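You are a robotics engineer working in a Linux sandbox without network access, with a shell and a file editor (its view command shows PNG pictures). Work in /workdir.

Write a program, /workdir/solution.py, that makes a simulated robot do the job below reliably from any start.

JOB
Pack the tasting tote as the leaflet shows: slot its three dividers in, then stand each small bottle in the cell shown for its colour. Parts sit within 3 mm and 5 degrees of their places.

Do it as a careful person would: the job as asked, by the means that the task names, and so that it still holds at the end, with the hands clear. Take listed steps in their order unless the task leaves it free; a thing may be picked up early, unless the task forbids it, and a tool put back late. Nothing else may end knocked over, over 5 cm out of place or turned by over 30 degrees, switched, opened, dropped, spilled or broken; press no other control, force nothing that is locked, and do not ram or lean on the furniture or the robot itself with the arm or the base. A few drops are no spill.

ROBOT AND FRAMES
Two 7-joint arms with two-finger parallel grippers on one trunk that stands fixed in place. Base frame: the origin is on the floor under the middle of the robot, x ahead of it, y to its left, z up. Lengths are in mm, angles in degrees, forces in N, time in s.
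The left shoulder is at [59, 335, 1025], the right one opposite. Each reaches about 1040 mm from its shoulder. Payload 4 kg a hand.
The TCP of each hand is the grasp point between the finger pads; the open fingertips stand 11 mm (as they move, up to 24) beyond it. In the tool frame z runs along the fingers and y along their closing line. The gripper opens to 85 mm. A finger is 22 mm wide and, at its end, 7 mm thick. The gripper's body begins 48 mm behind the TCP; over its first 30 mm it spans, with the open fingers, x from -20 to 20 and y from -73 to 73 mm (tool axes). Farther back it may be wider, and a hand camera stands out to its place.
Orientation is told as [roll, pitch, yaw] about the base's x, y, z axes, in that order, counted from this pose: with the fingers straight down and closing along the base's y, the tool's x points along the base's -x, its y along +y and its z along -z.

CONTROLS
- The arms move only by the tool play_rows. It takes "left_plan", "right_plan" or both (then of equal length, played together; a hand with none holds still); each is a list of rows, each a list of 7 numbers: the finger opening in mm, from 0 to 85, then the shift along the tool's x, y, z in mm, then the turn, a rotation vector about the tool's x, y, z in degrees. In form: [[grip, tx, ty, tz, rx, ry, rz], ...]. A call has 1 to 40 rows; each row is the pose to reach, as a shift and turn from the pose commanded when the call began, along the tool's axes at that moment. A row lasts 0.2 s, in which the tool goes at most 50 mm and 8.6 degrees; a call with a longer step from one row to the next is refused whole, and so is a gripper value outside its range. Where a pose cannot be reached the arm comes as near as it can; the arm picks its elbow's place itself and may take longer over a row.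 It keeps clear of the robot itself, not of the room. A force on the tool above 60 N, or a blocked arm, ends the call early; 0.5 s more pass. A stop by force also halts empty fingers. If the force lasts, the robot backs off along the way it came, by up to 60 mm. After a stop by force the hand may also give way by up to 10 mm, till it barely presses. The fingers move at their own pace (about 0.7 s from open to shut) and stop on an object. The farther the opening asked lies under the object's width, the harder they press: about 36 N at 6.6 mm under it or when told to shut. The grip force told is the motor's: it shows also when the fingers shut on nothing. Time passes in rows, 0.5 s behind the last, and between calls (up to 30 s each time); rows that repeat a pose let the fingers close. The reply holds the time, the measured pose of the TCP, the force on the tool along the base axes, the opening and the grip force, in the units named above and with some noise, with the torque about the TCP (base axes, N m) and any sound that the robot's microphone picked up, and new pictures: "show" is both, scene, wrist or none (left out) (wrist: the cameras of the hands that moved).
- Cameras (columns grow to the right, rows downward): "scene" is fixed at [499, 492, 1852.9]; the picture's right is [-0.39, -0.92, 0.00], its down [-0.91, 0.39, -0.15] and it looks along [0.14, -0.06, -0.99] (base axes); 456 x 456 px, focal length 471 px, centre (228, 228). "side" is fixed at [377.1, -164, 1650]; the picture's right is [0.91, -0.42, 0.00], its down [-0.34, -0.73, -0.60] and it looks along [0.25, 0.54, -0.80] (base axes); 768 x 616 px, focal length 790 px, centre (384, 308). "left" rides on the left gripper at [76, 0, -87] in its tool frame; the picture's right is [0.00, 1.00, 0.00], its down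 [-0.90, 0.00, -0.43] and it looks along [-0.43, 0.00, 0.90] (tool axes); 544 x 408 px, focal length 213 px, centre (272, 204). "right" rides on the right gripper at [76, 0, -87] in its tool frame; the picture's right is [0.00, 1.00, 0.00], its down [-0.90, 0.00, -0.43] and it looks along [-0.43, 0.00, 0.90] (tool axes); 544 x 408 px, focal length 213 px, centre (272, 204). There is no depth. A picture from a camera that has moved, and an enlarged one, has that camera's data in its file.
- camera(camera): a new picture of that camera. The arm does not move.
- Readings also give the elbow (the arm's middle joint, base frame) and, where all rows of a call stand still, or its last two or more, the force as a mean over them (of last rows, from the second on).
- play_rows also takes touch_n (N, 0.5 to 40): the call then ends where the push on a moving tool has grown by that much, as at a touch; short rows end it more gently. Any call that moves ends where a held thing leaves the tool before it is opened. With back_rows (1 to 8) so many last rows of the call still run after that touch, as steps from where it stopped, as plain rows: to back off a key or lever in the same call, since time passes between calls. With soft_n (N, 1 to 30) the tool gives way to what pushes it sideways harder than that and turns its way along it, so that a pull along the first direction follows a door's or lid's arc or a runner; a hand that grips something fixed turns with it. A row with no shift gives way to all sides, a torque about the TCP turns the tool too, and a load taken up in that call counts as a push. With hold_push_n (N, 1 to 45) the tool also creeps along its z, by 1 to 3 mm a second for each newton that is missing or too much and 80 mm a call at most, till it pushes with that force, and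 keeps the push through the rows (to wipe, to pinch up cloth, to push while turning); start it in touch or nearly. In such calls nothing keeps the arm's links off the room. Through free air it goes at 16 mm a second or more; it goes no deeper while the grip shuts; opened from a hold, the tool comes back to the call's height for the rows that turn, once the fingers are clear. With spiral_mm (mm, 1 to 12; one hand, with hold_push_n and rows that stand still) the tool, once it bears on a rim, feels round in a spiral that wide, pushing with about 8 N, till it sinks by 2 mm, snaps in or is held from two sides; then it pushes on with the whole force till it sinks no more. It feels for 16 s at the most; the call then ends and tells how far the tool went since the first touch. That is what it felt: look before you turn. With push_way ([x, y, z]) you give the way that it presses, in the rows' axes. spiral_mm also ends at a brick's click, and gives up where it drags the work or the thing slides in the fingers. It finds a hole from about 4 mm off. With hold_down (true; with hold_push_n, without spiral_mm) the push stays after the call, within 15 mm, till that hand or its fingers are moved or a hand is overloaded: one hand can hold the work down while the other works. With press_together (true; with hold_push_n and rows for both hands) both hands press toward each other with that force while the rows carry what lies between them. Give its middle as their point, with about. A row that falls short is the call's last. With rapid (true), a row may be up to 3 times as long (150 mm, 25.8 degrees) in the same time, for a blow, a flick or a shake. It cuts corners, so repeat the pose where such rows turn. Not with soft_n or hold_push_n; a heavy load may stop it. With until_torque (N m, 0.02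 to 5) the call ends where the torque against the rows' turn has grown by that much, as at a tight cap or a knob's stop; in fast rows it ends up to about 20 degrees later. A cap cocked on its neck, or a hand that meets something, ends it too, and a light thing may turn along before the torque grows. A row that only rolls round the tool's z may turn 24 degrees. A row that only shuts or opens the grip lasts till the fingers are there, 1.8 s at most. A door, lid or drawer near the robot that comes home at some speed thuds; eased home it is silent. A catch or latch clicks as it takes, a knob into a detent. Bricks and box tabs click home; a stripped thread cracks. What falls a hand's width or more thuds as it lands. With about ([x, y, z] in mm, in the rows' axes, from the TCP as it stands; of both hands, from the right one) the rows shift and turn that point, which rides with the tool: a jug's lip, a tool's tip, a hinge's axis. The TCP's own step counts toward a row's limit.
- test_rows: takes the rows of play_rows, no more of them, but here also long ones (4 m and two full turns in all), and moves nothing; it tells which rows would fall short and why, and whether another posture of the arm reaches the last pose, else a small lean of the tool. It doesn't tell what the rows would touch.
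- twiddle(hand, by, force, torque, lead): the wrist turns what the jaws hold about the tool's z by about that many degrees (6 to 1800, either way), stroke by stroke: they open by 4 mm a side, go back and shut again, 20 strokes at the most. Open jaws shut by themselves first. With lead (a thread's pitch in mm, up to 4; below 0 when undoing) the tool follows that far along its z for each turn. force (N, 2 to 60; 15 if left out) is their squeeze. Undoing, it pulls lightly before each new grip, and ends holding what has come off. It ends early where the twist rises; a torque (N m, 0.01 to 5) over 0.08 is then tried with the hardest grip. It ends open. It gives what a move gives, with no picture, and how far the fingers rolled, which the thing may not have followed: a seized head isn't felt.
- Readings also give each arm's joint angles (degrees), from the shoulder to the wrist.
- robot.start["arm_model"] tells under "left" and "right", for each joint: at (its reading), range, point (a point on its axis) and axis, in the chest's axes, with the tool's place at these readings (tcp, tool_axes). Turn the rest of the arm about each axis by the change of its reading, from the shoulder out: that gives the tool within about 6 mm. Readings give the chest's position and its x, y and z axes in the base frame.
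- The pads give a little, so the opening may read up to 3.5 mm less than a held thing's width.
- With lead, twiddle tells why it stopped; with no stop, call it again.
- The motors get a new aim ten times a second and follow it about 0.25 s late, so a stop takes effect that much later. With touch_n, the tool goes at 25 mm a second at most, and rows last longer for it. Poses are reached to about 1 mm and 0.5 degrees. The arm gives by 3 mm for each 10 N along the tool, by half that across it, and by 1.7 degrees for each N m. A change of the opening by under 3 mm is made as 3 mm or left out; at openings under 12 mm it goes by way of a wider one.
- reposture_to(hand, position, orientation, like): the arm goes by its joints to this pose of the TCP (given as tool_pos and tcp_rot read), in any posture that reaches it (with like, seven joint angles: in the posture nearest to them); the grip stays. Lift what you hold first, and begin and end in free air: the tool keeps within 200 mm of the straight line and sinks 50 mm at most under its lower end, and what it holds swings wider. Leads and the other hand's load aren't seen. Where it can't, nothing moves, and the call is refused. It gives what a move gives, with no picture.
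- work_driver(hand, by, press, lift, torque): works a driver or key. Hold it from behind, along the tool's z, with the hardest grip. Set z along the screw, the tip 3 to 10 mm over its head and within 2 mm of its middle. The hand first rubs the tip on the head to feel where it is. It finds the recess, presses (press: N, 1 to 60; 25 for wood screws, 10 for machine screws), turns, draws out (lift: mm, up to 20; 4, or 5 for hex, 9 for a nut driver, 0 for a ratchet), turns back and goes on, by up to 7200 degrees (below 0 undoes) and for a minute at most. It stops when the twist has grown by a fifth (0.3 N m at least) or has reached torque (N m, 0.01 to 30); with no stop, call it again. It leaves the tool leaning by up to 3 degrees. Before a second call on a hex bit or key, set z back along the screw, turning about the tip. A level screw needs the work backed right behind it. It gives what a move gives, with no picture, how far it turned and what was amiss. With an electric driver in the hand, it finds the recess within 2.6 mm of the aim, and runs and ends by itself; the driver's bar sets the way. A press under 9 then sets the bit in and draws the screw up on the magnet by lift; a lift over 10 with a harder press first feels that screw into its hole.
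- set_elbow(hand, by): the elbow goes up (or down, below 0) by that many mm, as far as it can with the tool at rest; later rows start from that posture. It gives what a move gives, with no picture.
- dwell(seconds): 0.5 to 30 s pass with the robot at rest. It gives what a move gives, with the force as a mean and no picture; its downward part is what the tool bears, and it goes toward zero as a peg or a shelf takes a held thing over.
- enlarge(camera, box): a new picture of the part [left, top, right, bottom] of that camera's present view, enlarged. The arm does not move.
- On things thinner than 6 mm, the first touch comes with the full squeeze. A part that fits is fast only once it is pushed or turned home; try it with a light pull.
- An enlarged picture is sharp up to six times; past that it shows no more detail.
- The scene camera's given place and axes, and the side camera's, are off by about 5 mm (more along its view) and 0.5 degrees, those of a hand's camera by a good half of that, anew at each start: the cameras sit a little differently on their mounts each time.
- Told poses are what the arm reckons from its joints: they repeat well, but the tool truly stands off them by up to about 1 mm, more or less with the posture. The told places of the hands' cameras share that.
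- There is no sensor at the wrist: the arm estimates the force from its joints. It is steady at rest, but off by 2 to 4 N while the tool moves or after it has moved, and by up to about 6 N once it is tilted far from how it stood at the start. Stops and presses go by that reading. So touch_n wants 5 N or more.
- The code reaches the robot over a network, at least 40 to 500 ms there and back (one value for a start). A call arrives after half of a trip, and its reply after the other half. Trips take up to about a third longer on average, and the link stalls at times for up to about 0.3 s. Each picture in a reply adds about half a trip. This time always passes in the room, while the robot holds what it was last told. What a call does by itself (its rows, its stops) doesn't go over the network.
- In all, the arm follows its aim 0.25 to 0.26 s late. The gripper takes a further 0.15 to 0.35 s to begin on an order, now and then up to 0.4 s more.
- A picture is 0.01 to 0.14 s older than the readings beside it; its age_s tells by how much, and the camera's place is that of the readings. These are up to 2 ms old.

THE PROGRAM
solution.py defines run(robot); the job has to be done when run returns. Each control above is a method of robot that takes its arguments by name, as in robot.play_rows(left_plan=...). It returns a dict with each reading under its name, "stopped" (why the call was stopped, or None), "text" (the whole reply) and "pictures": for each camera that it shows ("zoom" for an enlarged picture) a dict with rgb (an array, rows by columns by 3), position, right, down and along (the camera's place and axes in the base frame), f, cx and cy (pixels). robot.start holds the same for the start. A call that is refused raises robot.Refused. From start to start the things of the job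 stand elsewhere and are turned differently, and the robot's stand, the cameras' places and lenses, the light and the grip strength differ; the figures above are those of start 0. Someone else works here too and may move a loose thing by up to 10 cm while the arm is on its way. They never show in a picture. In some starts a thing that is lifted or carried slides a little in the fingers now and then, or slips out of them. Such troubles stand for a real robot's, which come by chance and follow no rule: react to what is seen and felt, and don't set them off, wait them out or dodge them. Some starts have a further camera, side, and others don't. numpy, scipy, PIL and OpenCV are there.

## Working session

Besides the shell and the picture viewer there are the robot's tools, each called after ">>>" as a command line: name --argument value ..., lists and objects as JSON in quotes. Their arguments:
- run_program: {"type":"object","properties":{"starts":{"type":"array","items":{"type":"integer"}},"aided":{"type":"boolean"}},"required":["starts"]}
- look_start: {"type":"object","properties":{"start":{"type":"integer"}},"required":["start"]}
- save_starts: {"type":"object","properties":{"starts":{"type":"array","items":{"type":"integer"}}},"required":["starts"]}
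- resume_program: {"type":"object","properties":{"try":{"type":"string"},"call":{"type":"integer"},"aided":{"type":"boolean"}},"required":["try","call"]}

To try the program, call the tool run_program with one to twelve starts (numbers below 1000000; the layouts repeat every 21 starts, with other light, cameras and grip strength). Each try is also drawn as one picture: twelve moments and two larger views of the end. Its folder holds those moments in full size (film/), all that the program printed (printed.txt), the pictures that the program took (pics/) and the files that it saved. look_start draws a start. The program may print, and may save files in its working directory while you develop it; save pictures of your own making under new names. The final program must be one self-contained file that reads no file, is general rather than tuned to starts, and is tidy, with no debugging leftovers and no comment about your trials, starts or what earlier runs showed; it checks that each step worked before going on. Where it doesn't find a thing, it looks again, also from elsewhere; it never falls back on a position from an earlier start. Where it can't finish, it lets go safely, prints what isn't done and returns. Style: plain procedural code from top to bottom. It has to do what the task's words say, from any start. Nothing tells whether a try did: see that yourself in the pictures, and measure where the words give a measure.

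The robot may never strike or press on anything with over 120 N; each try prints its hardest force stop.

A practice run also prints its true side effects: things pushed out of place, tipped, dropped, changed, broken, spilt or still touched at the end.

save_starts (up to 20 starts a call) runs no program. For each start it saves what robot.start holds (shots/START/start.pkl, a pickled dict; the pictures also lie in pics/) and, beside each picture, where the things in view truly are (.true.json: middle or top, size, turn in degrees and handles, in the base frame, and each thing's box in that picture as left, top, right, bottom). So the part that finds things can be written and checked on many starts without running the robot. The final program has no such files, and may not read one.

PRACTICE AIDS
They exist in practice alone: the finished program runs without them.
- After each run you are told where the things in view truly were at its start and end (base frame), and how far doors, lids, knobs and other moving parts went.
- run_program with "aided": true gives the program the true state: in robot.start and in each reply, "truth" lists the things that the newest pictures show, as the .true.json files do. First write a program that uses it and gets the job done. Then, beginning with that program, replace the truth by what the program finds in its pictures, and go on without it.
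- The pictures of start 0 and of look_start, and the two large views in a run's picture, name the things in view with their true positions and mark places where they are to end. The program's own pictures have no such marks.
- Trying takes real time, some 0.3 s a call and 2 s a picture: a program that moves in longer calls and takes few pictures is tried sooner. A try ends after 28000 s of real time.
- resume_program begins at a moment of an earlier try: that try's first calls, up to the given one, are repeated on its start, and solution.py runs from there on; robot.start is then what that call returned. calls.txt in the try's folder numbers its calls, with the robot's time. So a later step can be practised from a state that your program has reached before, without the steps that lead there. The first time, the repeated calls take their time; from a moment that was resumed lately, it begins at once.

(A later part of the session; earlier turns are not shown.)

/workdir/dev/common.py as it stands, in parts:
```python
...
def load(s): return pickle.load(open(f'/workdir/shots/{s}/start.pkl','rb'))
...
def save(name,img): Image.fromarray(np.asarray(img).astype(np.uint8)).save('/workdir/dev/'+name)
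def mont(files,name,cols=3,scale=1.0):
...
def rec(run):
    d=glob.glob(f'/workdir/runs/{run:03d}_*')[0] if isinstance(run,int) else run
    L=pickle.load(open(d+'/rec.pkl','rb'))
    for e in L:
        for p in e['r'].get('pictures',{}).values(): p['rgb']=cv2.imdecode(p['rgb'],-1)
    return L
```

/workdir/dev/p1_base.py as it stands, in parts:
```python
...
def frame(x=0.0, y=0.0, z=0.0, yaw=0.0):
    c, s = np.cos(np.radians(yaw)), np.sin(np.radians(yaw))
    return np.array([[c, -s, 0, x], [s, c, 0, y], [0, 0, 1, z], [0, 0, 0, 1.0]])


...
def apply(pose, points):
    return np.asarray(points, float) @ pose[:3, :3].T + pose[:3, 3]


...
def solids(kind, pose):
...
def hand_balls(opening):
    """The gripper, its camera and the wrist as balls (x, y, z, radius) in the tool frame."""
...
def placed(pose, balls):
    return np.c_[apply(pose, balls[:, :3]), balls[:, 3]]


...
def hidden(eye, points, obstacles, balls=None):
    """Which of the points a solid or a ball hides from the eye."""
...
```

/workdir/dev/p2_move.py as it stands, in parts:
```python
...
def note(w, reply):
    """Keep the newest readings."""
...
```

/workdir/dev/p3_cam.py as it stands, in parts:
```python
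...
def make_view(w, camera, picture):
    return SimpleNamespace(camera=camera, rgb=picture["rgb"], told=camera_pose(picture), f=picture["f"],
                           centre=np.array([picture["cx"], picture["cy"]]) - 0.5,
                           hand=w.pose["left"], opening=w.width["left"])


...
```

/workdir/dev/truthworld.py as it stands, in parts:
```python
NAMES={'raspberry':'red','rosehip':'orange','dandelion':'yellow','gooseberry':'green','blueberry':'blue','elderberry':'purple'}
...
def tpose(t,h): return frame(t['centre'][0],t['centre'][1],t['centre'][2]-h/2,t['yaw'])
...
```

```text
start 20: the program ran to its end; ended at 375 s after 211 calls; force stops 0; side effects: none; picture: runs/010_start20/film.png
truly, at the start (base frame, mm): tasting tote middle [691.0, 372.0, 784.0], turned -133.0 degrees; short divider middle [724.0, 606.0, 798.0], turned -12.0 degrees; short divider middle [715.0, 561.0, 798.0], turned -12.0 degrees; long divider middle [733.0, 650.0, 809.0], turned -12.0 degrees; small elderberry bottle middle [681.0, -69.0, 832.0], turned -154.0 degrees; small gooseberry bottle middle [609.0, 80.0, 832.0], turned -87.0 degrees; small raspberry bottle middle [716.0, 165.0, 832.0], turned 6.0 degrees; small dandelion bottle middle [532.0, 200.0, 832.0], turned 150.0 degrees; small blueberry bottle middle [562.0, -21.0, 832.0], turned -72.0 degrees; small rosehip bottle middle [847.0, 104.0, 832.0], turned 179.0 degrees; divider stand middle [724.0, 604.0, 754.0], turned -102.0 degrees
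truly, at the end (base frame, mm): tasting tote middle [691.0, 372.0, 784.0], turned -133.0 degrees; short divider middle [672.0, 351.0, 798.0], turned -43.0 degrees; short divider middle [711.0, 393.0, 798.0], turned -43.0 degrees; long divider middle [692.0, 372.0, 809.0], turned 47.0 degrees; small elderberry bottle middle [752.0, 395.0, 840.0], turned -117.0 degrees; small gooseberry bottle middle [713.0, 352.0, 840.0], turned -61.0 degrees; small raspberry bottle middle [673.0, 310.0, 840.0], turned 18.0 degrees; small dandelion bottle middle [710.0, 433.0, 840.0], turned -156.0 degrees; small blueberry bottle middle [672.0, 391.0, 840.0], turned -31.0 degrees; small rosehip bottle middle [631.0, 350.0, 840.0], turned 167.0 degrees; divider stand middle [724.0, 604.0, 754.0], turned -102.0 degrees
short divider None
    insert None gap 0.0
    in 38 off [-0.5  0.4 -0. ] tilt 0 w 4.0 F [-2.1, -0.1, 3.8]
    packed 41 off [-0.2  0.5  0. ] tilt 0 w 16.0 F [-0.2, 1.0, 0.4]
short divider 67.7
    insert None gap -0.1
    in 59 off [0.2 0.3 0.1] tilt 0 w 4.0 F [-2.5, 1.6, 4.2]
    packed 62 off [0.7 0.9 0. ] tilt 0 w 16.0 F [0.6, 1.5, -0.7]
long divider 104.3
    insert stopped in row 24 (left hand): the force on the tool changed by as much as was asked; the commanded pose now lies on the row's line, as far along as the tool got gap -0.1
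    in 80 off [ 0.7 -0.3  0.1] tilt 0 w 4.0 F [-1.4, 3.1, 0.7]
    packed 83 off [-0.7  0.2  0. ] tilt 0 w 16.0 F [-1.4, 2.0, 1.0]
small elderberry bottle 142.1
    insert None gap 0.2
    in 101 off [0.1 0.7 0.3] tilt 0 w 26.0 F [-0.8, 2.6, 2.9]
    packed 104 off [-1.4 -0.1 -0.5] tilt 0 w 38.5 F [-0.6, 1.2, -0.6]
small gooseberry bottle 183.1
    insert None gap -0.1
    in 122 off [0.4 0.1 0.6] tilt 0 w 26.0 F [0.1, 1.1, 2.0]
    packed 125 off [-0.4  0.7 -0.5] tilt 0 w 38.5 F [-0.6, 1.9, 0.1]
small raspberry bottle 220.8
    insert None gap 0.1
    in 143 off [-0.2  0.8  0.4] tilt 0 w 25.5 F [0.0, 0.7, 2.4]
    packed 146 off [ 0.6  0.1 -0.5] tilt 0 w 38.5 F [0.0, 1.1, -1.1]
small dandelion bottle 259.0
    insert None gap -0.1
    in 164 off [ 0.1  0.7 -0.4] tilt 0 w 25.2 F [-0.9, 1.2, 3.0]
    packed 167 off [-0.6  0.3 -0.5] tilt 0 w 37.5 F [0.4, 1.6, -0.4]
small blueberry bottle 295.3
    insert None gap 0.0
    in 185 off [0.5 0.  0.5] tilt 0 w 25.5 F [1.6, 2.7, 1.7]
    packed 188 off [-0.9  1.1 -0.5] tilt 0 w 38.5 F [0.4, 3.0, -0.5]
small rosehip bottle 334.0
    insert None gap 0.1
    in 206 off [-0.   0.6  0.4] tilt 0 w 24.8 F [0.3, 1.8, 0.9]
    packed 209 off [ 0.  -0.9 -0.5] tilt 0 w 38.5 F [-0.2, 2.1, -1.4]

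start 21: the program ran to its end; ended at 331 s after 211 calls; force stops 0; side effects: none; picture: runs/010_start21/film.png
truly, at the start (base frame, mm): tasting tote middle [737.0, 382.0, 784.0], turned -89.0 degrees; short divider middle [626.0, 641.0, 798.0], turned -33.0 degrees; short divider middle [602.0, 603.0, 798.0], turned -33.0 degrees; long divider middle [650.0, 679.0, 809.0], turned -33.0 degrees; small elderberry bottle middle [591.0, 373.0, 832.0], turned 7.0 degrees; small gooseberry bottle middle [679.0, 97.0, 832.0], turned -126.0 degrees; small raspberry bottle middle [747.0, 218.0, 832.0], turned -26.0 degrees; small dandelion bottle middle [593.0, 68.0, 832.0], turned 148.0 degrees; small blueberry bottle middle [548.0, 292.0, 832.0], turned 154.0 degrees; small rosehip bottle middle [564.0, 157.0, 832.0], turned 18.0 degrees; divider stand middle [625.0, 640.0, 754.0], turned -123.0 degrees
truly, at the end (base frame, mm): tasting tote middle [737.0, 382.0, 784.0], turned -89.0 degrees; short divider middle [739.0, 354.0, 798.0], turned 1.0 degrees; short divider middle [738.0, 411.0, 798.0], turned 1.0 degrees; long divider middle [738.0, 382.0, 809.0], turned 91.0 degrees; small elderberry bottle middle [766.0, 439.0, 840.0], turned 26.0 degrees; small gooseberry bottle middle [765.0, 382.0, 840.0], turned -101.0 degrees; small raspberry bottle middle [768.0, 325.0, 840.0], turned -2.0 degrees; small dandelion bottle middle [707.0, 438.0, 840.0], turned -177.0 degrees; small blueberry bottle middle [709.0, 382.0, 840.0], turned -167.0 degrees; small rosehip bottle middle [711.0, 326.0, 840.0], turned 67.0 degrees; divider stand middle [625.0, 640.0, 754.0], turned -123.0 degrees
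short divider None
    insert None gap -0.1
    in 38 off [0.4 0.3 0.1] tilt 0 w 4.0 F [1.0, -1.4, 4.2]
    packed 41 off [1.  0.5 0. ] tilt 0 w 16.0 F [2.3, 0.1, 0.1]
short divider 59.0
    insert None gap -0.1
    in 59 off [0.2 0.7 0.1] tilt 0 w 4.0 F [1.0, -0.7, 4.3]
    packed 62 off [1.  0.5 0. ] tilt 0 w 16.0 F [2.1, -0.6, 0.2]
long divider 91.1
    insert None gap -0.4
    in 80 off [ 0.7 -0.1  0.4] tilt 0 w 4.0 F [1.9, -0.5, 2.7]
    packed 83 off [0.  0.5 0. ] tilt 0 w 16.0 F [3.2, -0.7, -0.6]
small elderberry bottle 128.4
    insert None gap 0.2
    in 101 off [ 0.1  0.3 -0.7] tilt 0 w 25.3 F [1.1, -0.6, 1.3]
    packed 104 off [ 0.5  1.  -0.5] tilt 0 w 38.1 F [1.2, -0.6, -1.0]
small gooseberry bottle 162.3
    insert None gap -0.2
    in 122 off [-0.9  0.8  0.7] tilt 0 w 25.3 F [0.2, -1.4, 2.9]
    packed 125 off [ 0.5 -1.  -0.5] tilt 0 w 37.6 F [1.3, -2.5, -0.4]
small raspberry bottle 196.7
    insert None gap 0.3
    in 143 off [0.4 0.4 0.2] tilt 0 w 25.3 F [2.5, -2.4, 2.4]
    packed 146 off [ 0.5  1.  -0.5] tilt 0 w 37.6 F [1.1, -1.1, 0.0]
small dandelion bottle 229.6
    insert None gap 0.2
    in 164 off [-0.3  0.   0.3] tilt 0 w 25.9 F [0.4, -2.6, 2.2]
    packed 167 off [ 0.5 -1.  -0.5] tilt 0 w 38.1 F [0.9, -1.3, -1.8]
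small blueberry bottle 263.2
    insert None gap 0.1
    in 185 off [-0.4  0.   0.4] tilt 0 w 25.6 F [2.6, -1.6, 0.5]
    packed 188 off [-0.5  0.  -0.5] tilt 0 w 38.1 F [0.2, -1.8, -0.7]
small rosehip bottle 295.2
    insert None gap 0.0
    in 206 off [ 0.4 -0.1  0.5] tilt 0 w 25.6 F [1.4, -1.9, 1.4]
    packed 209 off [-1.5  1.  -0.5] tilt 0 w 38.1 F [0.9, -0.9, -1.3]

start 22: the program ran to its end; ended at 363 s after 214 calls; force stops 0; side effects: none; picture: runs/010_start22/film.png
truly, at the start (base frame, mm): tasting tote middle [777.0, 434.0, 784.0], turned 166.0 degrees; short divider middle [602.0, 683.0, 798.0], turned 30.0 degrees; short divider middle [625.0, 644.0, 798.0], turned 30.0 degrees; long divider middle [580.0, 722.0, 809.0], turned 30.0 degrees; small elderberry bottle middle [601.0, 537.0, 832.0], turned 77.0 degrees; small gooseberry bottle middle [719.0, 258.0, 832.0], turned 69.0 degrees; small raspberry bottle middle [610.0, 81.0, 832.0], turned 25.0 degrees; small dandelion bottle middle [507.0, 56.0, 832.0], turned -176.0 degrees; small blueberry bottle middle [549.0, 215.0, 832.0], turned 111.0 degrees; small rosehip bottle middle [612.0, 442.0, 832.0], turned -165.0 degrees; divider stand middle [603.0, 682.0, 754.0], turned -60.0 degrees
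truly, at the end (base frame, mm): tasting tote middle [772.0, 435.0, 784.0], turned 166.0 degrees; short divider middle [744.0, 441.0, 798.0], turned 76.0 degrees; short divider middle [799.0, 428.0, 798.0], turned 76.0 degrees; long divider middle [772.0, 434.0, 809.0], turned -14.0 degrees; small elderberry bottle middle [820.0, 393.0, 840.0], turned 91.0 degrees; small gooseberry bottle middle [765.0, 407.0, 840.0], turned 81.0 degrees; small raspberry bottle middle [712.0, 421.0, 840.0], turned 57.0 degrees; small dandelion bottle middle [836.0, 450.0, 840.0], turned -132.0 degrees; small blueberry bottle middle [780.0, 463.0, 840.0], turned 75.0 degrees; small rosehip bottle middle [724.0, 476.0, 840.0], turned 166.0 degrees; divider stand middle [603.0, 682.0, 754.0], turned -60.0 degrees
ff [0.8 0.5 0.6] tilt 0 w 4.0 F [-0.4, 0.1, 3.2]
    packed 62 off [-0.5 -0.4  0. ] tilt 0 w 16.0 F [0.8, 0.7, -0.8]
long divider 100.3
    insert stopped in row 10 (left hand): the force on the tool changed by as much as was asked; the commanded pose now lies on the row's line, as far along as the tool got gap 74.5
    in 80 off [-0.2  0.3  0.5] tilt 0 w 4.0 F [-1.3, 0.7, -1.6]
    spiral time: 148.4
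left_tool_pos: [772.0, 434.8, 862.3]
left_tcp_rot: [0.2, 20.5, 166.3]
left_contact_force: [-2.3, -2.9, 4.2]
left_mean force: [-1.09, 0.5, 2.95]
left_moment: [-0.16, -0.33, 0.04]
left_grip_width: 4.0
left_grip_force: 16.6
left_joint angles: [-26.6, 57.3, -34.6, 60.6, 26.4, 50.1, 10.7]
left_elbow: [372.0, 494.0, 1255.0]
right_tool_pos: [539.7, -350.6, 1299.8]
right_tcp_rot: [0.1, 75.0, -109.7]
right_contact_force: [1.7, -0.2, -0.5]
right_mean force: [2.09, -0.21, -0.3]
right_moment: [0.27, 0.01, 0.17]
right_grip_width: 85.1
right_grip_force: 0.0
right_joint angles: [-31.2, 23.9, 12.0
    insert None gap -1.4
    in 83 off [-0.1  0.4  1.4] tilt 0 w 4.0 F [-2.6, -3.7, 6.4]
    packed 86 off [ 5.1 -0.3  0. ] tilt 0 w 16.0 F [-1.6, 1.6, -0.7]
small elderberry bottle 154.9
  MOVED tote [776.87903905 433.51485214] [771.87903905 434.51485214] {'name': 'tasting tote', 'centre': [772.0, 435.0, 784.0], 'size': [211.0, 131.0, 88.0], 'yaw': 166.0, 'tilt': 0, 'foot_top_z': [740.0, 828.0]} 88
    insert None gap 0.2
    in 104 off [-0.6 -0.2  0.3] tilt 0 w 25.9 F [-2.2, 0.8, 2.0]
    packed 107 off [ 0.3  0.1 -0.5] tilt 0 w 38.3 F [-2.1, 0.7, -0.7]
small gooseberry bottle 188.4
    insert None gap -0.1
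    in 125 off [-0.5  0.4  0.6] tilt 0 w 25.2 F [-1.1, 0.8, 2.3]
    packed 128 off [ 0.  -0.1 -0.5] tilt 0 w 38.0 F [-1.4, 0.2, -1.5]
small raspberry bottle 222.0
    insert None gap 0.1
    in 146 off [-0.   0.4  0.4] tilt 0 w 25.6 F [-0.5, 0.2, 2.5]
    packed 149 off [-2.2 -0.9 -0.5] tilt 0 w 38.0 F [-0.9, 0.2, -0.7]
small dandelion bottle 257.0
    insert None gap 0.6
    in 167 off [ 0.2  1.2 -0.1] tilt 1 w 25.2 F [-0.6, 0.8, 1.8]
    packed 170 off [-1.5 -2.  -0.5] tilt 0 w 37.6 F [-1.5, -0.2, -1.3]
small blueberry bottle 293.7
    insert None gap -0.1
    in 188 off [-0.3 -0.   0.6] tilt 0 w 25.9 F [-1.1, 0.8, 2.8]
    packed 191 off [-1.  -1.1 -0.5] tilt 0 w 38.3 F [-0.6, 1.2, -1.4]
small rosehip bottle 329.0
    insert None gap -0.1
    in 209 off [ 0.2  0.2 -0.4] tilt 0 w 25.9 F [-0.2, -0.2, 2.7]
    packed 212 off [-0.5 -0.2 -0.5] tilt 0 w 38.3 F [-0.8, 0.6, -1.4]
```

```bash
cd /workdir/dev; python3 events.py 10 | cut -c1-230; cd ..; for s in 10 18; do echo == $s; grep -v -E "^(left_|right_|chest|left joints)" runs/010_start$s/printed.txt | cut -c1-200 | head -34; done; python3 - <<'E'
import pickle
for s in (18,7):
  L=pickle.load(open(f'/workdir/runs/0{10 if s==18 else "09"}_start{s}/rec.pkl','rb'))
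  print(s,L[0]['r']['left_joint angles'],L[0]['r']['arm_model']['left']['range'])
  for i in (2,3,5,9,11,13,16,20): print(i,L[i]['r'].get('left_joint angles'),L[i]['r'].get('left_elbow'))
E
```

```text
010_start10
   OUT short divider 5.8..8.8s after grip, call 33, lift 200 at [ 680.5  479.1 1042.6] gf 28.5 [([599.0, 676.0, 798.0], 2, 5.0), ([658.0, 487.0, 750.0], 90, -13.0)] False
   slide short divider 20 mm, 0.0..1.8s after grip, call 46 lift 36 gf 34.6
   OUT small elderberry bottle 1.8..3.2s after grip, call 95, lift 118 at [ 601.1   65.6 1033.5] gf 30.8 [([601.0, 59.0, 832.0], 0, -66.0)] False
010_start11
   slide small raspberry bottle 6 mm, 4.1..7.1s after grip, call 95 lift 207 gf 31.9
   slide small gooseberry bottle 3 mm, 4.0..6.4s after grip, call 116 lift 208 gf 32.1
   slide small dandelion bottle 7 mm, 4.0..7.4s after grip, call 200 lift 207 gf 31.4
010_start12
010_start14
010_start15
   slide short divider 6 mm, 5.7..8.4s after grip, call 32 lift 200 gf 29.7
010_start16
   slide small rosehip bottle 4 mm, 16.1..22.4s after grip, call 163 lift 11 gf 35.8
   OUT small blueberry bottle 1.7..3.5s after grip, call 178, lift 155 at [ 605.1  248.2 1070.3] gf 28.0 [([611.0, 249.0, 832.0], 0, -102.0)] False
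010_start17
   slide long divider 16 mm, 0.0..1.9s after grip, call 69 lift 36 gf 34.4
   OUT small gooseberry bottle 0.0..2.1s after grip, call 111, lift 39 at [590.2 138.2 953.7] gf 27.6 [([590.0, 136.0, 834.0], 5, 148.0)] False
   moved small gooseberry bottle [590. 136. 834.] -> [592.0, 144.0, 832.0] 148.0 0 calls 115 116 tool [ 589.3  137.8 1058.9] move<pack<run<run<<module>
010_start18
010_start19
010_start20
010_start21
010_start22
   slide short divider 4 mm, 4.3..6.6s after grip, call 50 lift 201 gf 16.2
== 10
short divider None
  STOP go stopped in row 11 (left hand): the held thing left the tool; the commanded pose is now the measured one
    hover 34 off [  -2.1   25.6 -242.7] tilt 89 w 0.0 F [0.6, -0.7, 2.6]
  LOST stopped in row 11 (left hand): the held thing left the tool; the commanded pose is now the measured one time: 52.5
  LOST truth [{'name': 'short divider', 'centre': [599.0, 676.0, 798.0], 'size': [119.0, 4.0, 100.0], 'yaw': 5.0, 'tilt': 2, 'foot_top_z': [748.0, 848.0]}, {'name': 'short divider', 'centre': [658.0, 
  MOVED short divider [603.11330247 629.70494689] {'name': 'short divider', 'centre': [599.0, 676.0, 798.0], 'size': [119.0, 4.0, 100.0], 'yaw': 5.0, 'tilt': 2, 'foot_top_z': [748.0, 848.0]} 39
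    lifted 48 off [ -0.3  -0.7 -20.3] tilt 0 w 4.0 F [0.6, 1.1, 0.1]
    station 49 off [ -0.4  -0.5 -19.9] tilt 1 w 4.0 F [0.7, -0.9, 1.4]
  MOVED short divider [599.11330247 674.70494689] {'name': 'short divider', 'centre': [607.0, 493.0, 978.0], 'size': [119.0, 4.0, 100.0], 'yaw': -10.0, 'tilt': 1, 'foot_top_z': [927.0, 1028.0]} 51
    hover 53 off [ -0.4  -0.7 -20.6] tilt 0 w 4.0 F [-2.0, 0.4, -0.2]
  MOVED short divider [606.77425737 491.71974992] {'name': 'short divider', 'centre': [658.0, 487.0, 750.0], 'size': [119.0, 4.0, 100.0], 'yaw': -13.0, 'tilt': 90, 'foot_top_z': [748.0, 752.0]} 55
  SLID
    insert stopped in row 20 (left hand): the force on the tool changed by as much as was asked; the commanded pose now lies on the row's line, as far along as the tool got gap 3.6
    in 57 off [0.3 0.3 0.4] tilt 0 w 4.0 F [-0.3, -1.0, 3.1]
    spiral time: 104.0
    insert None gap 3.0
    in 60 off [ 0.6 -0.2  1. ] tilt 1 w 4.0 F [-2.3, -5.7, 15.6]
    packed 63 off [-1.4 -5.2  4. ] tilt 0 w 15.9 F [-0.6, -0.7, 0.4]
short divider 110.5
long divider 110.5
  MOVED tote [667.89604415 482.5109262 ] [662.89604415 484.5109262 ] {'name': 'tasting tote', 'centre': [663.0, 485.0, 784.0], 'size': [211.0, 131.0, 88.0], 'yaw': 168.0, 'tilt': 0, 'foot_top_z': [740
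    insert stopped in row 24 (left hand): the force on the tool changed by as much as was asked; the commanded pose now lies on the row's line, as far along as the tool got gap 4.0
    in 81 off [-0.2 -0.3 -0. ] tilt 0 w 4.0 F [-0.7, 0.4, 0.7]
    spiral time: 157.7
    insert stopped in row 3 (left hand): the force on the tool changed by as much as was asked; the commanded pose now lies on the row's line, as far along as the tool got gap 3.6
    in 84 off [-0.6 -0.4  0.4] tilt 0 w 4.0 F [-2.5, -0.3, 3.1]
    packed 87 off [ 0.3 -6.6  4. ] tilt 0 w 15.9 F [-0.4, 0.6, 1.3]
small elderberry bottle 164.1
  MOVED tote [662.89604415 484.5109262 ] [663.89604415 490.5109262 ] {'name': 'tasting tote', 'centre': [664.0, 491.0, 784.0], 'size': [211.0, 131.0, 88.0], 'yaw': 168.0, 'tilt': 0, 'foot_top_z': [740
    lifted 96 off [  -0.    -7.9 -118. ] tilt 0 w 0.0 F [-0.1, 0.4, 0.7]
  LOST stopped in row 4 (left hand): the held thing left the tool; the commanded pose is now the measured one time: 178.4
  LOST truth [{'name': 'small elderberry bottle', 'centre': [601.0, 59.0, 832.0], 'size': [49.0, 49.0, 185.0], 'yaw': -66.0, 'tilt': 0, 'foot_top_z': [740.0, 925.0]}]
  MOVED small elderberry bottle [603.  65.] {'name': 'small elderberry bottle', 'centre': [601.0, 59.0, 832.0], 'size': [49.0, 49.0, 185.0], 'yaw': -66.0, 'tilt': 0, 'foot_top_z': [740.0, 925.0]} 101
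    insert stopped in row 28 (left hand): the force on the tool changed by as much as was asked; the commanded pose now lies on the row's line, as far along as the tool got gap 3.9
== 18
short divider None
    insert stopped in row 20 (left hand): the force on the tool changed by as much as was asked; the commanded pose now lies on the row's line, as far along as the tool got gap -0.2
    in 38 off [ 0.4 -0.4  0.2] tilt 0 w 4.1 F [0.1, -0.7, 2.6]
    packed 41 off [ 0.7 -0.1  0. ] tilt 0 w 16.1 F [0.3, -0.2, 0.0]
short divider 59.9
    insert None gap 0.2
    in 59 off [-0.  -0.5 -0.2] tilt 0 w 4.1 F [-1.1, 0.1, 8.3]
    packed 62 off [-0.5 -0.6  0. ] tilt 0 w 16.1 F [0.0, -0.5, 1.0]
long divider 92.1
    insert None gap 0.2
    in 80 off [-0.8 -0.7 -0.2] tilt 0 w 4.1 F [0.2, 0.4, 6.8]
    packed 83 off [-0.3  0.5  0. ] tilt 0 w 16.1 F [0.4, -0.4, -0.6]
small elderberry bottle 127.3
  STOP go the pose is out of reach
  STOP descent stopped in row 40 (left hand): the force on the tool changed by as much as was asked; the commanded pose now lies on the row's line, as far along as the tool got
    gripped 90 off [1.6 8.3 1.5] tilt 5 w 0.0 F [-0.1, -1.3, 7.6]
    lifted 91 off [0.3 9.5 1.2] tilt 5 w 0.0 F [-0.6, -1.1, 10.3]
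  LOST the pose is out of reach time: 144.4
left hand out of reach, approached as far as the arm can: row 1 (row 1: joint 1 at its end (1 is at the shoulder); short by 5.0 mm and 1.0 degrees)
  LOST truth [{'name': 'small elderberry bottle', 'centre': [618.0, -37.0, 834.0], 'size': [49.0, 49.0, 185.0], 'yaw': 8.0, 'tilt': 5, 'foot_top_z': [739.0, 929.0]}]
  STOP go the pose is out of reach
  STOP descent the pose is out of reach
    lifted 104 off [-2.3 -0.1  4.8] tilt 0 w 0.0 F [1.1, -1.6, 0.4]
  LOST the pose is out of reach time: 158.0
left hand out of reach, approached as far as the arm can: row 1 (row 1: joint 1 at its end (1 is at the shoulder); short by 4.0 mm and 1.0 degrees)
  LOST truth [{'name': 'small elderberry bottle', 'centre': [612.0, -41.0, 832.0], 'size': [49.0, 49.0, 185.0], 'yaw': 7.0, 'tilt': 0, 'foot_top_z': [740.0, 925.0]}]
  STOP go the pose is out of reach
  STOP descent the pose is out of reach
    lifted 117 off [-0.8  1.   8.6] tilt 0 w 0.0 F [-0.3, -0.5, 1.0]
  LOST the pose is out of reach time: 171.4
left hand out of reach, approached as far as the arm can: row 2 (row 2: joint 1 at its end (1 is at the shoulder); short by 11.0 mm and 1.0 degrees)
  LOST truth [{'name': 'small elderberry bottle', 'centre': [612.0, -41.0, 832.0], 'size': [49.0, 49.0, 185.0], 'yaw': 7.0, 'tilt': 0, 'foot_top_z': [740.0, 925.0]}]
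small gooseberry bottle 175.3
    insert None gap 0.1
18 [25.6, 24.8, 56.3, 91.6, -21.2, 75.0, -146.2] [[-175.0, 175.0], [-126.0, 126.0], [-175.0, 175.0], [2.0, 145.0], [-175.0, 175.0], [-117.0, 117.0], [-175.0, 175.0]]
2 [0.8, 5.4, 28.9, 81.3, -1.8, 70.8, -2.3] [103.0, 336.0, 1443.1]
3 [-11.7, 3.3, 33.3, 85.7, -27.7, 67.3, 50.0] [86.0, 342.2, 1444.9]
5 [14.0, 0.1, -21.3, 88.3, 21.8, 63.6, -40.1] [60.0, 336.2, 1446.1]
9 [33.7, 34.9, -5.7, 75.3, 36.4, 84.2, -117.2] [263.0, 201.0, 1370.1]
11 [23.3, -9.7, 21.3, 133.3, 11.8, 21.1, -10.9] [-1.2, 363.1, 1440.1]
13 [107.1, -55.2, 103.2, 75.4, 19.2, 78.4, 76.5] [172.9, 653.0, 1270.0]
16 [127.5, -14.4, 126.5, 105.9, 11.4, 50.7, 5.3] [133.0, 399.9, 1433.9]
20 [146.3, -45.2, 139.5, 47.8, 27.7, 89.3, -2.9] [314.9, 480.1, 1324.0]
7 [-17.2, 19.9, 24.5, 87.2, -8.4, 74.7, -137.4] [[-175.0, 175.0], [-126.0, 126.0], [-175.0, 175.0], [2.0, 145.0], [-175.0, 175.0], [-117.0, 117.0], [-175.0, 175.0]]
2 [-27.7, 6.0, 1.5, 80.1, 0.3, 70.6, -1.0] [97.1, 354.8, 1443.0]
3 [-38.3, 3.4, 4.6, 85.1, -25.5, 66.2, 47.7] [76.9, 349.9, 1445.1]
5 [-16.1, 0.9, -51.7, 88.1, 22.6, 63.4, -40.4] [59.0, 337.9, 1445.9]
9 [14.9, 42.2, -26.0, 65.6, 48.6, 92.4, -118.9] [331.9, 263.8, 1339.1]
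11 [-46.4, -1.0, -37.4, 126.1, -4.7, 20.0, 5.9] [47.2, 325.9, 1445.2]
13 [-60.3, 46.5, -40.9, 63.7, -7.0, 79.4, 93.9] [204.1, 595.8, 1317.0]
16 [-26.2, 17.7, -15.0, 95.3, -1.4, 53.4, 23.1] [170.9, 391.1, 1425.9]
20 [-28.5, 48.2, -10.2, 35.1, 2.1, 88.9, 33.3] [332.0, 484.1, 1306.1]
```

```bash
cd /workdir/dev; cat >> common.py <<'E'
def runs(*nums): return sorted(sum([glob.glob(f'/workdir/runs/{a:03d}_*') for a in nums],[]),key=lambda d:int(d.split('start')[1]))
def pics(L): return [(i,e['kw']['camera'],list(e['r']['pictures'].values())[0]) for i,e in enumerate(L) if e['name'] in('camera','enlarge')]
E
python3 - <<'E'
from common import *
ims=[]
for d in runs(9,10):
    P=pics(rec(d)); im=P[1][2]['rgb'][:270,60:420].copy(); cv2.putText(im,d.split('start')[1],(5,18),0,.6,(255,0,255),2); ims.append(im)
mont(ims,'m.png',4,1)
E
```

```text
(no output)
```

View /workdir/dev/m.png

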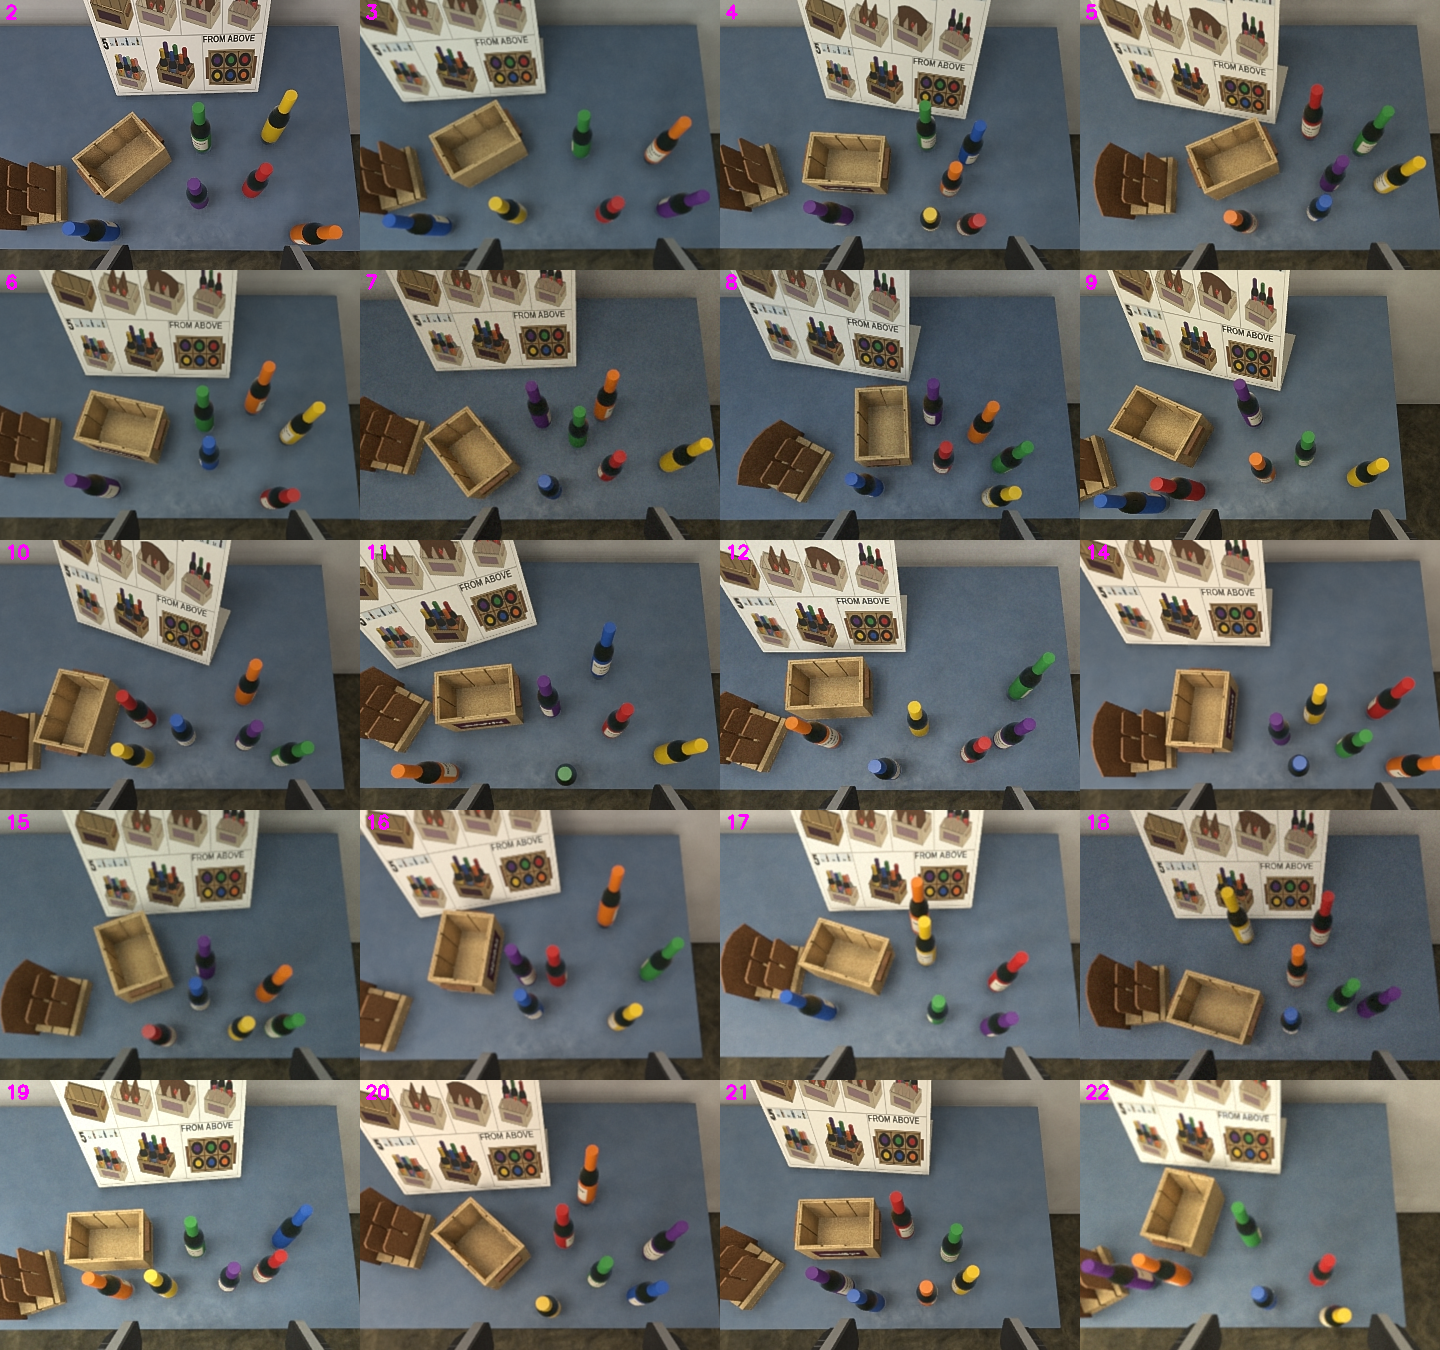

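```bash
cd /workdir/dev; cat > replay.py <<'E'
from common import *
exec(open('p1_base.py').read()+open('p2_move.py').read()+open('p3_cam.py').read()+open('truthworld.py').read())
def frames(d):
    """yield (i, view, truth-so-far dict, w) for every picture of a recorded run"""
    L=rec(d); w=SimpleNamespace(pose={},width={},robot=SimpleNamespace(start=L[0]['r']),mount={c:np.eye(4) for c in('left','right','scene','side')},white={})
    out=[]; known={}
    for i,e in enumerate(L):
        note(w,e['r'])
        T=e['r'].get('truth',[])
        for n in {t['name'] for t in T}:
            ts=[t for t in T if t['name']==n]
            if n=='short divider' and len(ts)==1 and len(known.get(n,[]))==2:
                ts=ts+[max(known[n],key=lambda k:np.linalg.norm(np.array(k['centre'])-ts[0]['centre']))]
            known[n]=ts
        if e['name'] in('camera','enlarge'):
            v=make_view(w,e['kw']['camera'],list(e['r']['pictures'].values())[0]); v.i=i; v.T=[t for ts in known.values() for t in ts]; v.tag=e['tag']; v.full=e['name']=='camera'
            out.append(v)
    return L,w,out
E
cat > col1.py <<'E'
from replay import *
rng=np.random.default_rng(0)
def px(v,P):
    q=apply(np.linalg.inv(v.told),P); return q[:,:2]/q[:,2:]*v.f+v.centre, q[:,2]
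S={}
for d in runs(8,9,10):
    L,w,V=frames(d)
    whites={}
    for v in V:
        T=[t for t in v.T if t['name']!='leaflet']
        things=[]
        for t in T:
            k='tote' if 'tote' in t['name'] else 'bottle' if 'bottle' in t['name'] else 'stand' if 'stand' in t['name'] else t['name'].split()[0]
            P=tpose(t,t['size'][2])
            if k=='stand': P=P@frame(yaw=90)
            things.append((k,P,t))
        if any(t['tilt']>10 for t in T): continue
        obs=[s for k,P,t in things for s in solids(k,P)]
        balls=placed(v.hand,hand_balls(v.opening)); balls[:,3]+=3
        eye=v.told[:3,3]
        def take(name,P,pad=4):
            uv,z=px(v,P); ok=(z>20)&(uv[:,0]>2)&(uv[:,0]<v.rgb.shape[1]-3)&(uv[:,1]>2)&(uv[:,1]<v.rgb.shape[0]-3)
            for o in ([pad,0,0],[-pad,0,0],[0,pad,0],[0,-pad,0]):
                ok&=~hidden(eye+v.told[:3,:3]@np.array(o)*3,P+(eye-P)/np.linalg.norm(eye-P,axis=1)[:,None]*6+v.told[:3,:3]@np.array(o),obs,balls)
            c=v.rgb[uv[ok,1].round().astype(int),uv[ok,0].round().astype(int)].astype(float)
            if name=='table' and v.full and v.camera not in whites and len(c)>30: whites[v.camera]=np.median(c,0)
            if name=='table' and len(c)>20: S.setdefault('_t',[]).append((d,v.camera,v.i,np.median(c,0)))
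            if v.camera in whites: S.setdefault(name,[]).append(np.c_[c,np.tile(whites[v.camera],(len(c),1)),np.full(len(c),v.camera=='left')])
        if v.camera not in('left','right'): continue
        take('table',np.c_[rng.uniform(500,860,300),rng.uniform(-100,850,300),np.full(300,740)],10)
        for k,P,t in things:
            if k=='tote':
                n=30; take('wood',apply(P,np.r_[np.c_[rng.uniform(-85,85,n),np.full(n,65),rng.uniform(10,80,n)],np.c_[rng.uniform(-85,85,n),rng.choice([-55,55],n),rng.uniform(20,80,n)],np.c_[rng.uniform(-75,75,n),rng.uniform(-45,45,n),np.full(n,8)],np.c_[rng.uniform(-85,85,n),rng.choice([-59,59],n),np.full(n,88)]]),2)
                if eye[2]-780<2.5*np.linalg.norm(eye[:2]-P[:2,3]): take('label',apply(P,np.c_[rng.uniform(-50,50,n),np.full(n,-66),rng.uniform(32,56,n)]),1)
            if k in('short','long') and abs((eye-P[:3,3])@P[:3,1])>100:
                n=30; take('board',apply(P,np.c_[rng.uniform(-48,48,n),np.zeros(n),rng.uniform(30,88,n)]),3)
            if k=='bottle':
                n=12; col=NAMES[t['name'].split()[1]]; a=np.arctan2(*(apply(np.linalg.inv(P),eye)[1::-1]))+rng.uniform(-.6,.6,n)
                take(col,apply(P,np.c_[rng.uniform(-4,4,n),rng.uniform(-4,4,n),np.full(n,185)]),1)
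                if eye[2]-900<2.5*np.linalg.norm(eye[:2]-P[:2,3]):
                    take(col,apply(P,np.c_[12.8*np.cos(a),12.8*np.sin(a),rng.uniform(155,178,n)]),1)
                    take('glass',apply(P,np.c_[22*np.cos(a),22*np.sin(a),rng.uniform(115,122,n)]),1)
pickle.dump(S,open('col.pkl','wb'))
E
python3 col1.py; cat > col2.py <<'E'
from common import *
S=pickle.load(open('col.pkl','rb'))
t=S.pop('_t')
for d in sorted({x[0] for x in t})[:4]:
    for cam in('left','right'):
        a=np.array([x[3] for x in t if x[0]==d and x[1]==cam]); print(d[-10:],cam,np.percentile(a,[5,50,95],axis=0).round().astype(int).tolist())
print(np.percentile([x[3] for x in t if x[1]=='left' and x[2]<6],[0,50,100],axis=0))
img=np.full((700,1400,3),255,np.uint8)
cols=dict(table=(100,130,170),wood=(200,170,90),board=(110,60,20),label=(255,0,255),glass=(0,0,0),red=(255,0,0),orange=(255,140,0),yellow=(220,220,0),green=(0,170,0),blue=(0,0,255),purple=(130,0,200))
for k,v in S.items():
    a=np.vstack(v); c=np.log(a[:,:3]/a[:,3:6]*[75,95,120]+10)
    f=np.c_[c[:,0]-c[:,1],c[:,2]-c[:,1],c.mean(1)]
    print(k,len(a),np.median(f,0).round(2),f.std(0).round(2))
    for x in f[np.random.permutation(len(f))[:1500]]:
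        cv2.circle(img,(int(300+x[0]*220),int(350-x[1]*220)),1,cols[k],-1); cv2.circle(img,(int(1000+x[0]*220),int(700-(x[2]-2.5)*220)),1,cols[k],-1)
save('m.png',img)
E
python3 col2.py
```

```text
008_start1 left [[65, 74, 81], [74, 83, 89], [87, 97, 106]]
008_start1 right [[68, 72, 76], [76, 80, 86], [86, 92, 98]]
009_start2 left [[71, 80, 88], [79, 90, 104], [91, 102, 117]]
009_start2 right [[71, 80, 92], [73, 83, 96], [89, 100, 114]]
009_start3 left [[61, 72, 79], [69, 82, 92], [77, 93, 102]]
009_start3 right [[80, 95, 108], [91, 110, 124], [97, 117, 131]]
009_start4 left [[66, 77, 87], [75, 87, 96], [85, 99, 108]]
009_start4 right [[72, 86, 101], [79, 95, 112], [85, 102, 119]]
[[ 76.   90.5  98.5]
 [ 92.5 106.  116. ]
 [128.  144.  155. ]]
table 53460 [-0.2   0.21  4.52] [0.06 0.09 0.17]
board 8804 [ 0.26 -0.35  3.78] [0.06 0.09 0.3 ]
yellow 6232 [ 0.1  -1.17  4.58] [0.04 0.3  0.33]
glass 20953 [-0.09 -0.05  3.54] [0.11 0.14 0.31]
green 8939 [-0.68 -0.52  4.3 ] [0.11 0.11 0.31]
red 8511 [0.95 0.02 4.21] [0.18 0.06 0.32]
orange 7827 [ 0.5  -0.8   4.42] [0.07 0.24 0.33]
blue 8250 [-0.46  0.61  4.38] [0.1  0.08 0.35]
wood 32282 [ 0.09 -0.25  4.53] [0.06 0.11 0.43]
label 4049 [0.14 0.07 3.97] [0.18 0.15 0.46]
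purple 10444 [0.35 0.71 4.26] [0.1  0.13 0.29]
```

View /workdir/dev/m.png

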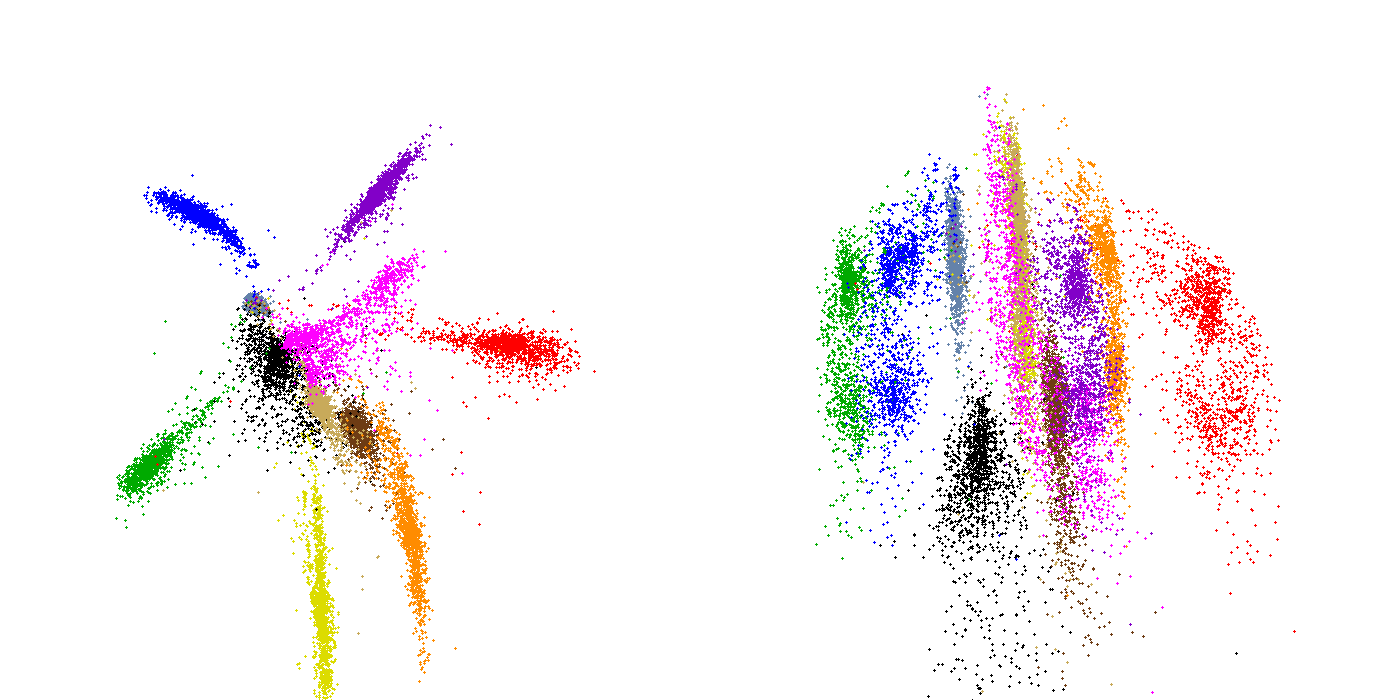

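```bash
cd /workdir/dev; cat > col3.py <<'E'
from common import *
from scipy.cluster.vq import kmeans2
S=pickle.load(open('col.pkl','rb')); S.pop('_t')
REF=np.array([92,106,116.])
M=np.array([[1,-1,0],[0,-1,1],[.1,.1,.1]])
def feat(c): return np.log(c+10)@M.T
F={k:feat((lambda a:a[:,:3]/a[:,3:6]*REF)(np.vstack(v))) for k,v in S.items()}
lab=F.pop('label')
protos={}
for k,f in F.items():
    med=np.median(f,0); 
    c,l=kmeans2(f,3,seed=1,minit='++')
    protos[k]=[tuple((np.exp(np.linalg.solve(M,x))-10).round().astype(int).tolist()) for j,x in enumerate(c) if (l==j).mean()>.02]
    print(k,protos[k],np.bincount(l)/len(l))
print('label',[tuple((np.exp(np.linalg.solve(M,x))-10).round().astype(int).tolist()) for x in kmeans2(lab,4,seed=1,minit='++')[0]])
names=[k for k in protos for p in protos[k]]; P=feat(np.array([p for k in protos for p in protos[k]],float))
for k,f in F.items():
    n=np.array(names)[((f[:,None]-P)**2).sum(2).argmin(1)]
    print(k,{x:round(float((n==x).mean()),3) for x in set(n) if (n==x).mean()>.004})
E
python3 col3.py
```

```text
table [(66, 76, 83), (120, 98, 64), (88, 101, 111)] [0.39240554 0.03778526 0.5698092 ]
board [(65, 44, 25), (21, 11, 4), (43, 27, 11)] [0.70331667 0.04634257 0.25034075]
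yellow [(131, 105, 14), (177, 153, 64), (166, 137, 32)] [0.28273427 0.18164313 0.53562259]
glass [(28, 23, 12), (10, 12, 6), (29, 31, 26)] [0.14647067 0.10404238 0.74948695]
green [(75, 108, 71), (32, 69, 30), (62, 122, 60)] [0.0853563  0.36435843 0.55028527]
red [(149, 54, 49), (123, 82, 78), (118, 32, 28)] [0.29338503 0.03219363 0.67442134]
orange [(137, 69, 17), (183, 114, 65), (166, 90, 34)] [0.44384822 0.14360547 0.41254631]
blue [(66, 90, 139), (22, 40, 72), (45, 77, 135)] [0.29890909 0.36048485 0.34060606]
wood [(127, 105, 70), (57, 42, 22), (85, 83, 78)] [0.79452946 0.17796295 0.02750759]
purple [(75, 42, 90), (45, 25, 54), (86, 60, 98)] [0.47998851 0.2578514  0.26216009]
label [(48, 32, 30), (70, 59, 51), (125, 114, 102), (44, 23, 31)]
table {np.str_('wood'): 0.021, np.str_('table'): 0.977}
board {np.str_('wood'): 0.052, np.str_('table'): 0.011, np.str_('board'): 0.932}
yellow {np.str_('wood'): 0.018, np.str_('table'): 0.005, np.str_('yellow'): 0.974}
glass {np.str_('wood'): 0.009, np.str_('glass'): 0.965, np.str_('board'): 0.016}
green {np.str_('table'): 0.006, np.str_('green'): 0.989}
red {np.str_('red'): 0.99}
orange {np.str_('orange'): 0.978, np.str_('wood'): 0.008}
blue {np.str_('blue'): 0.976, np.str_('table'): 0.021}
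wood {np.str_('wood'): 0.544, np.str_('table'): 0.38, np.str_('glass'): 0.024, np.str_('board'): 0.044}
purple {np.str_('table'): 0.007, np.str_('purple'): 0.983}
```

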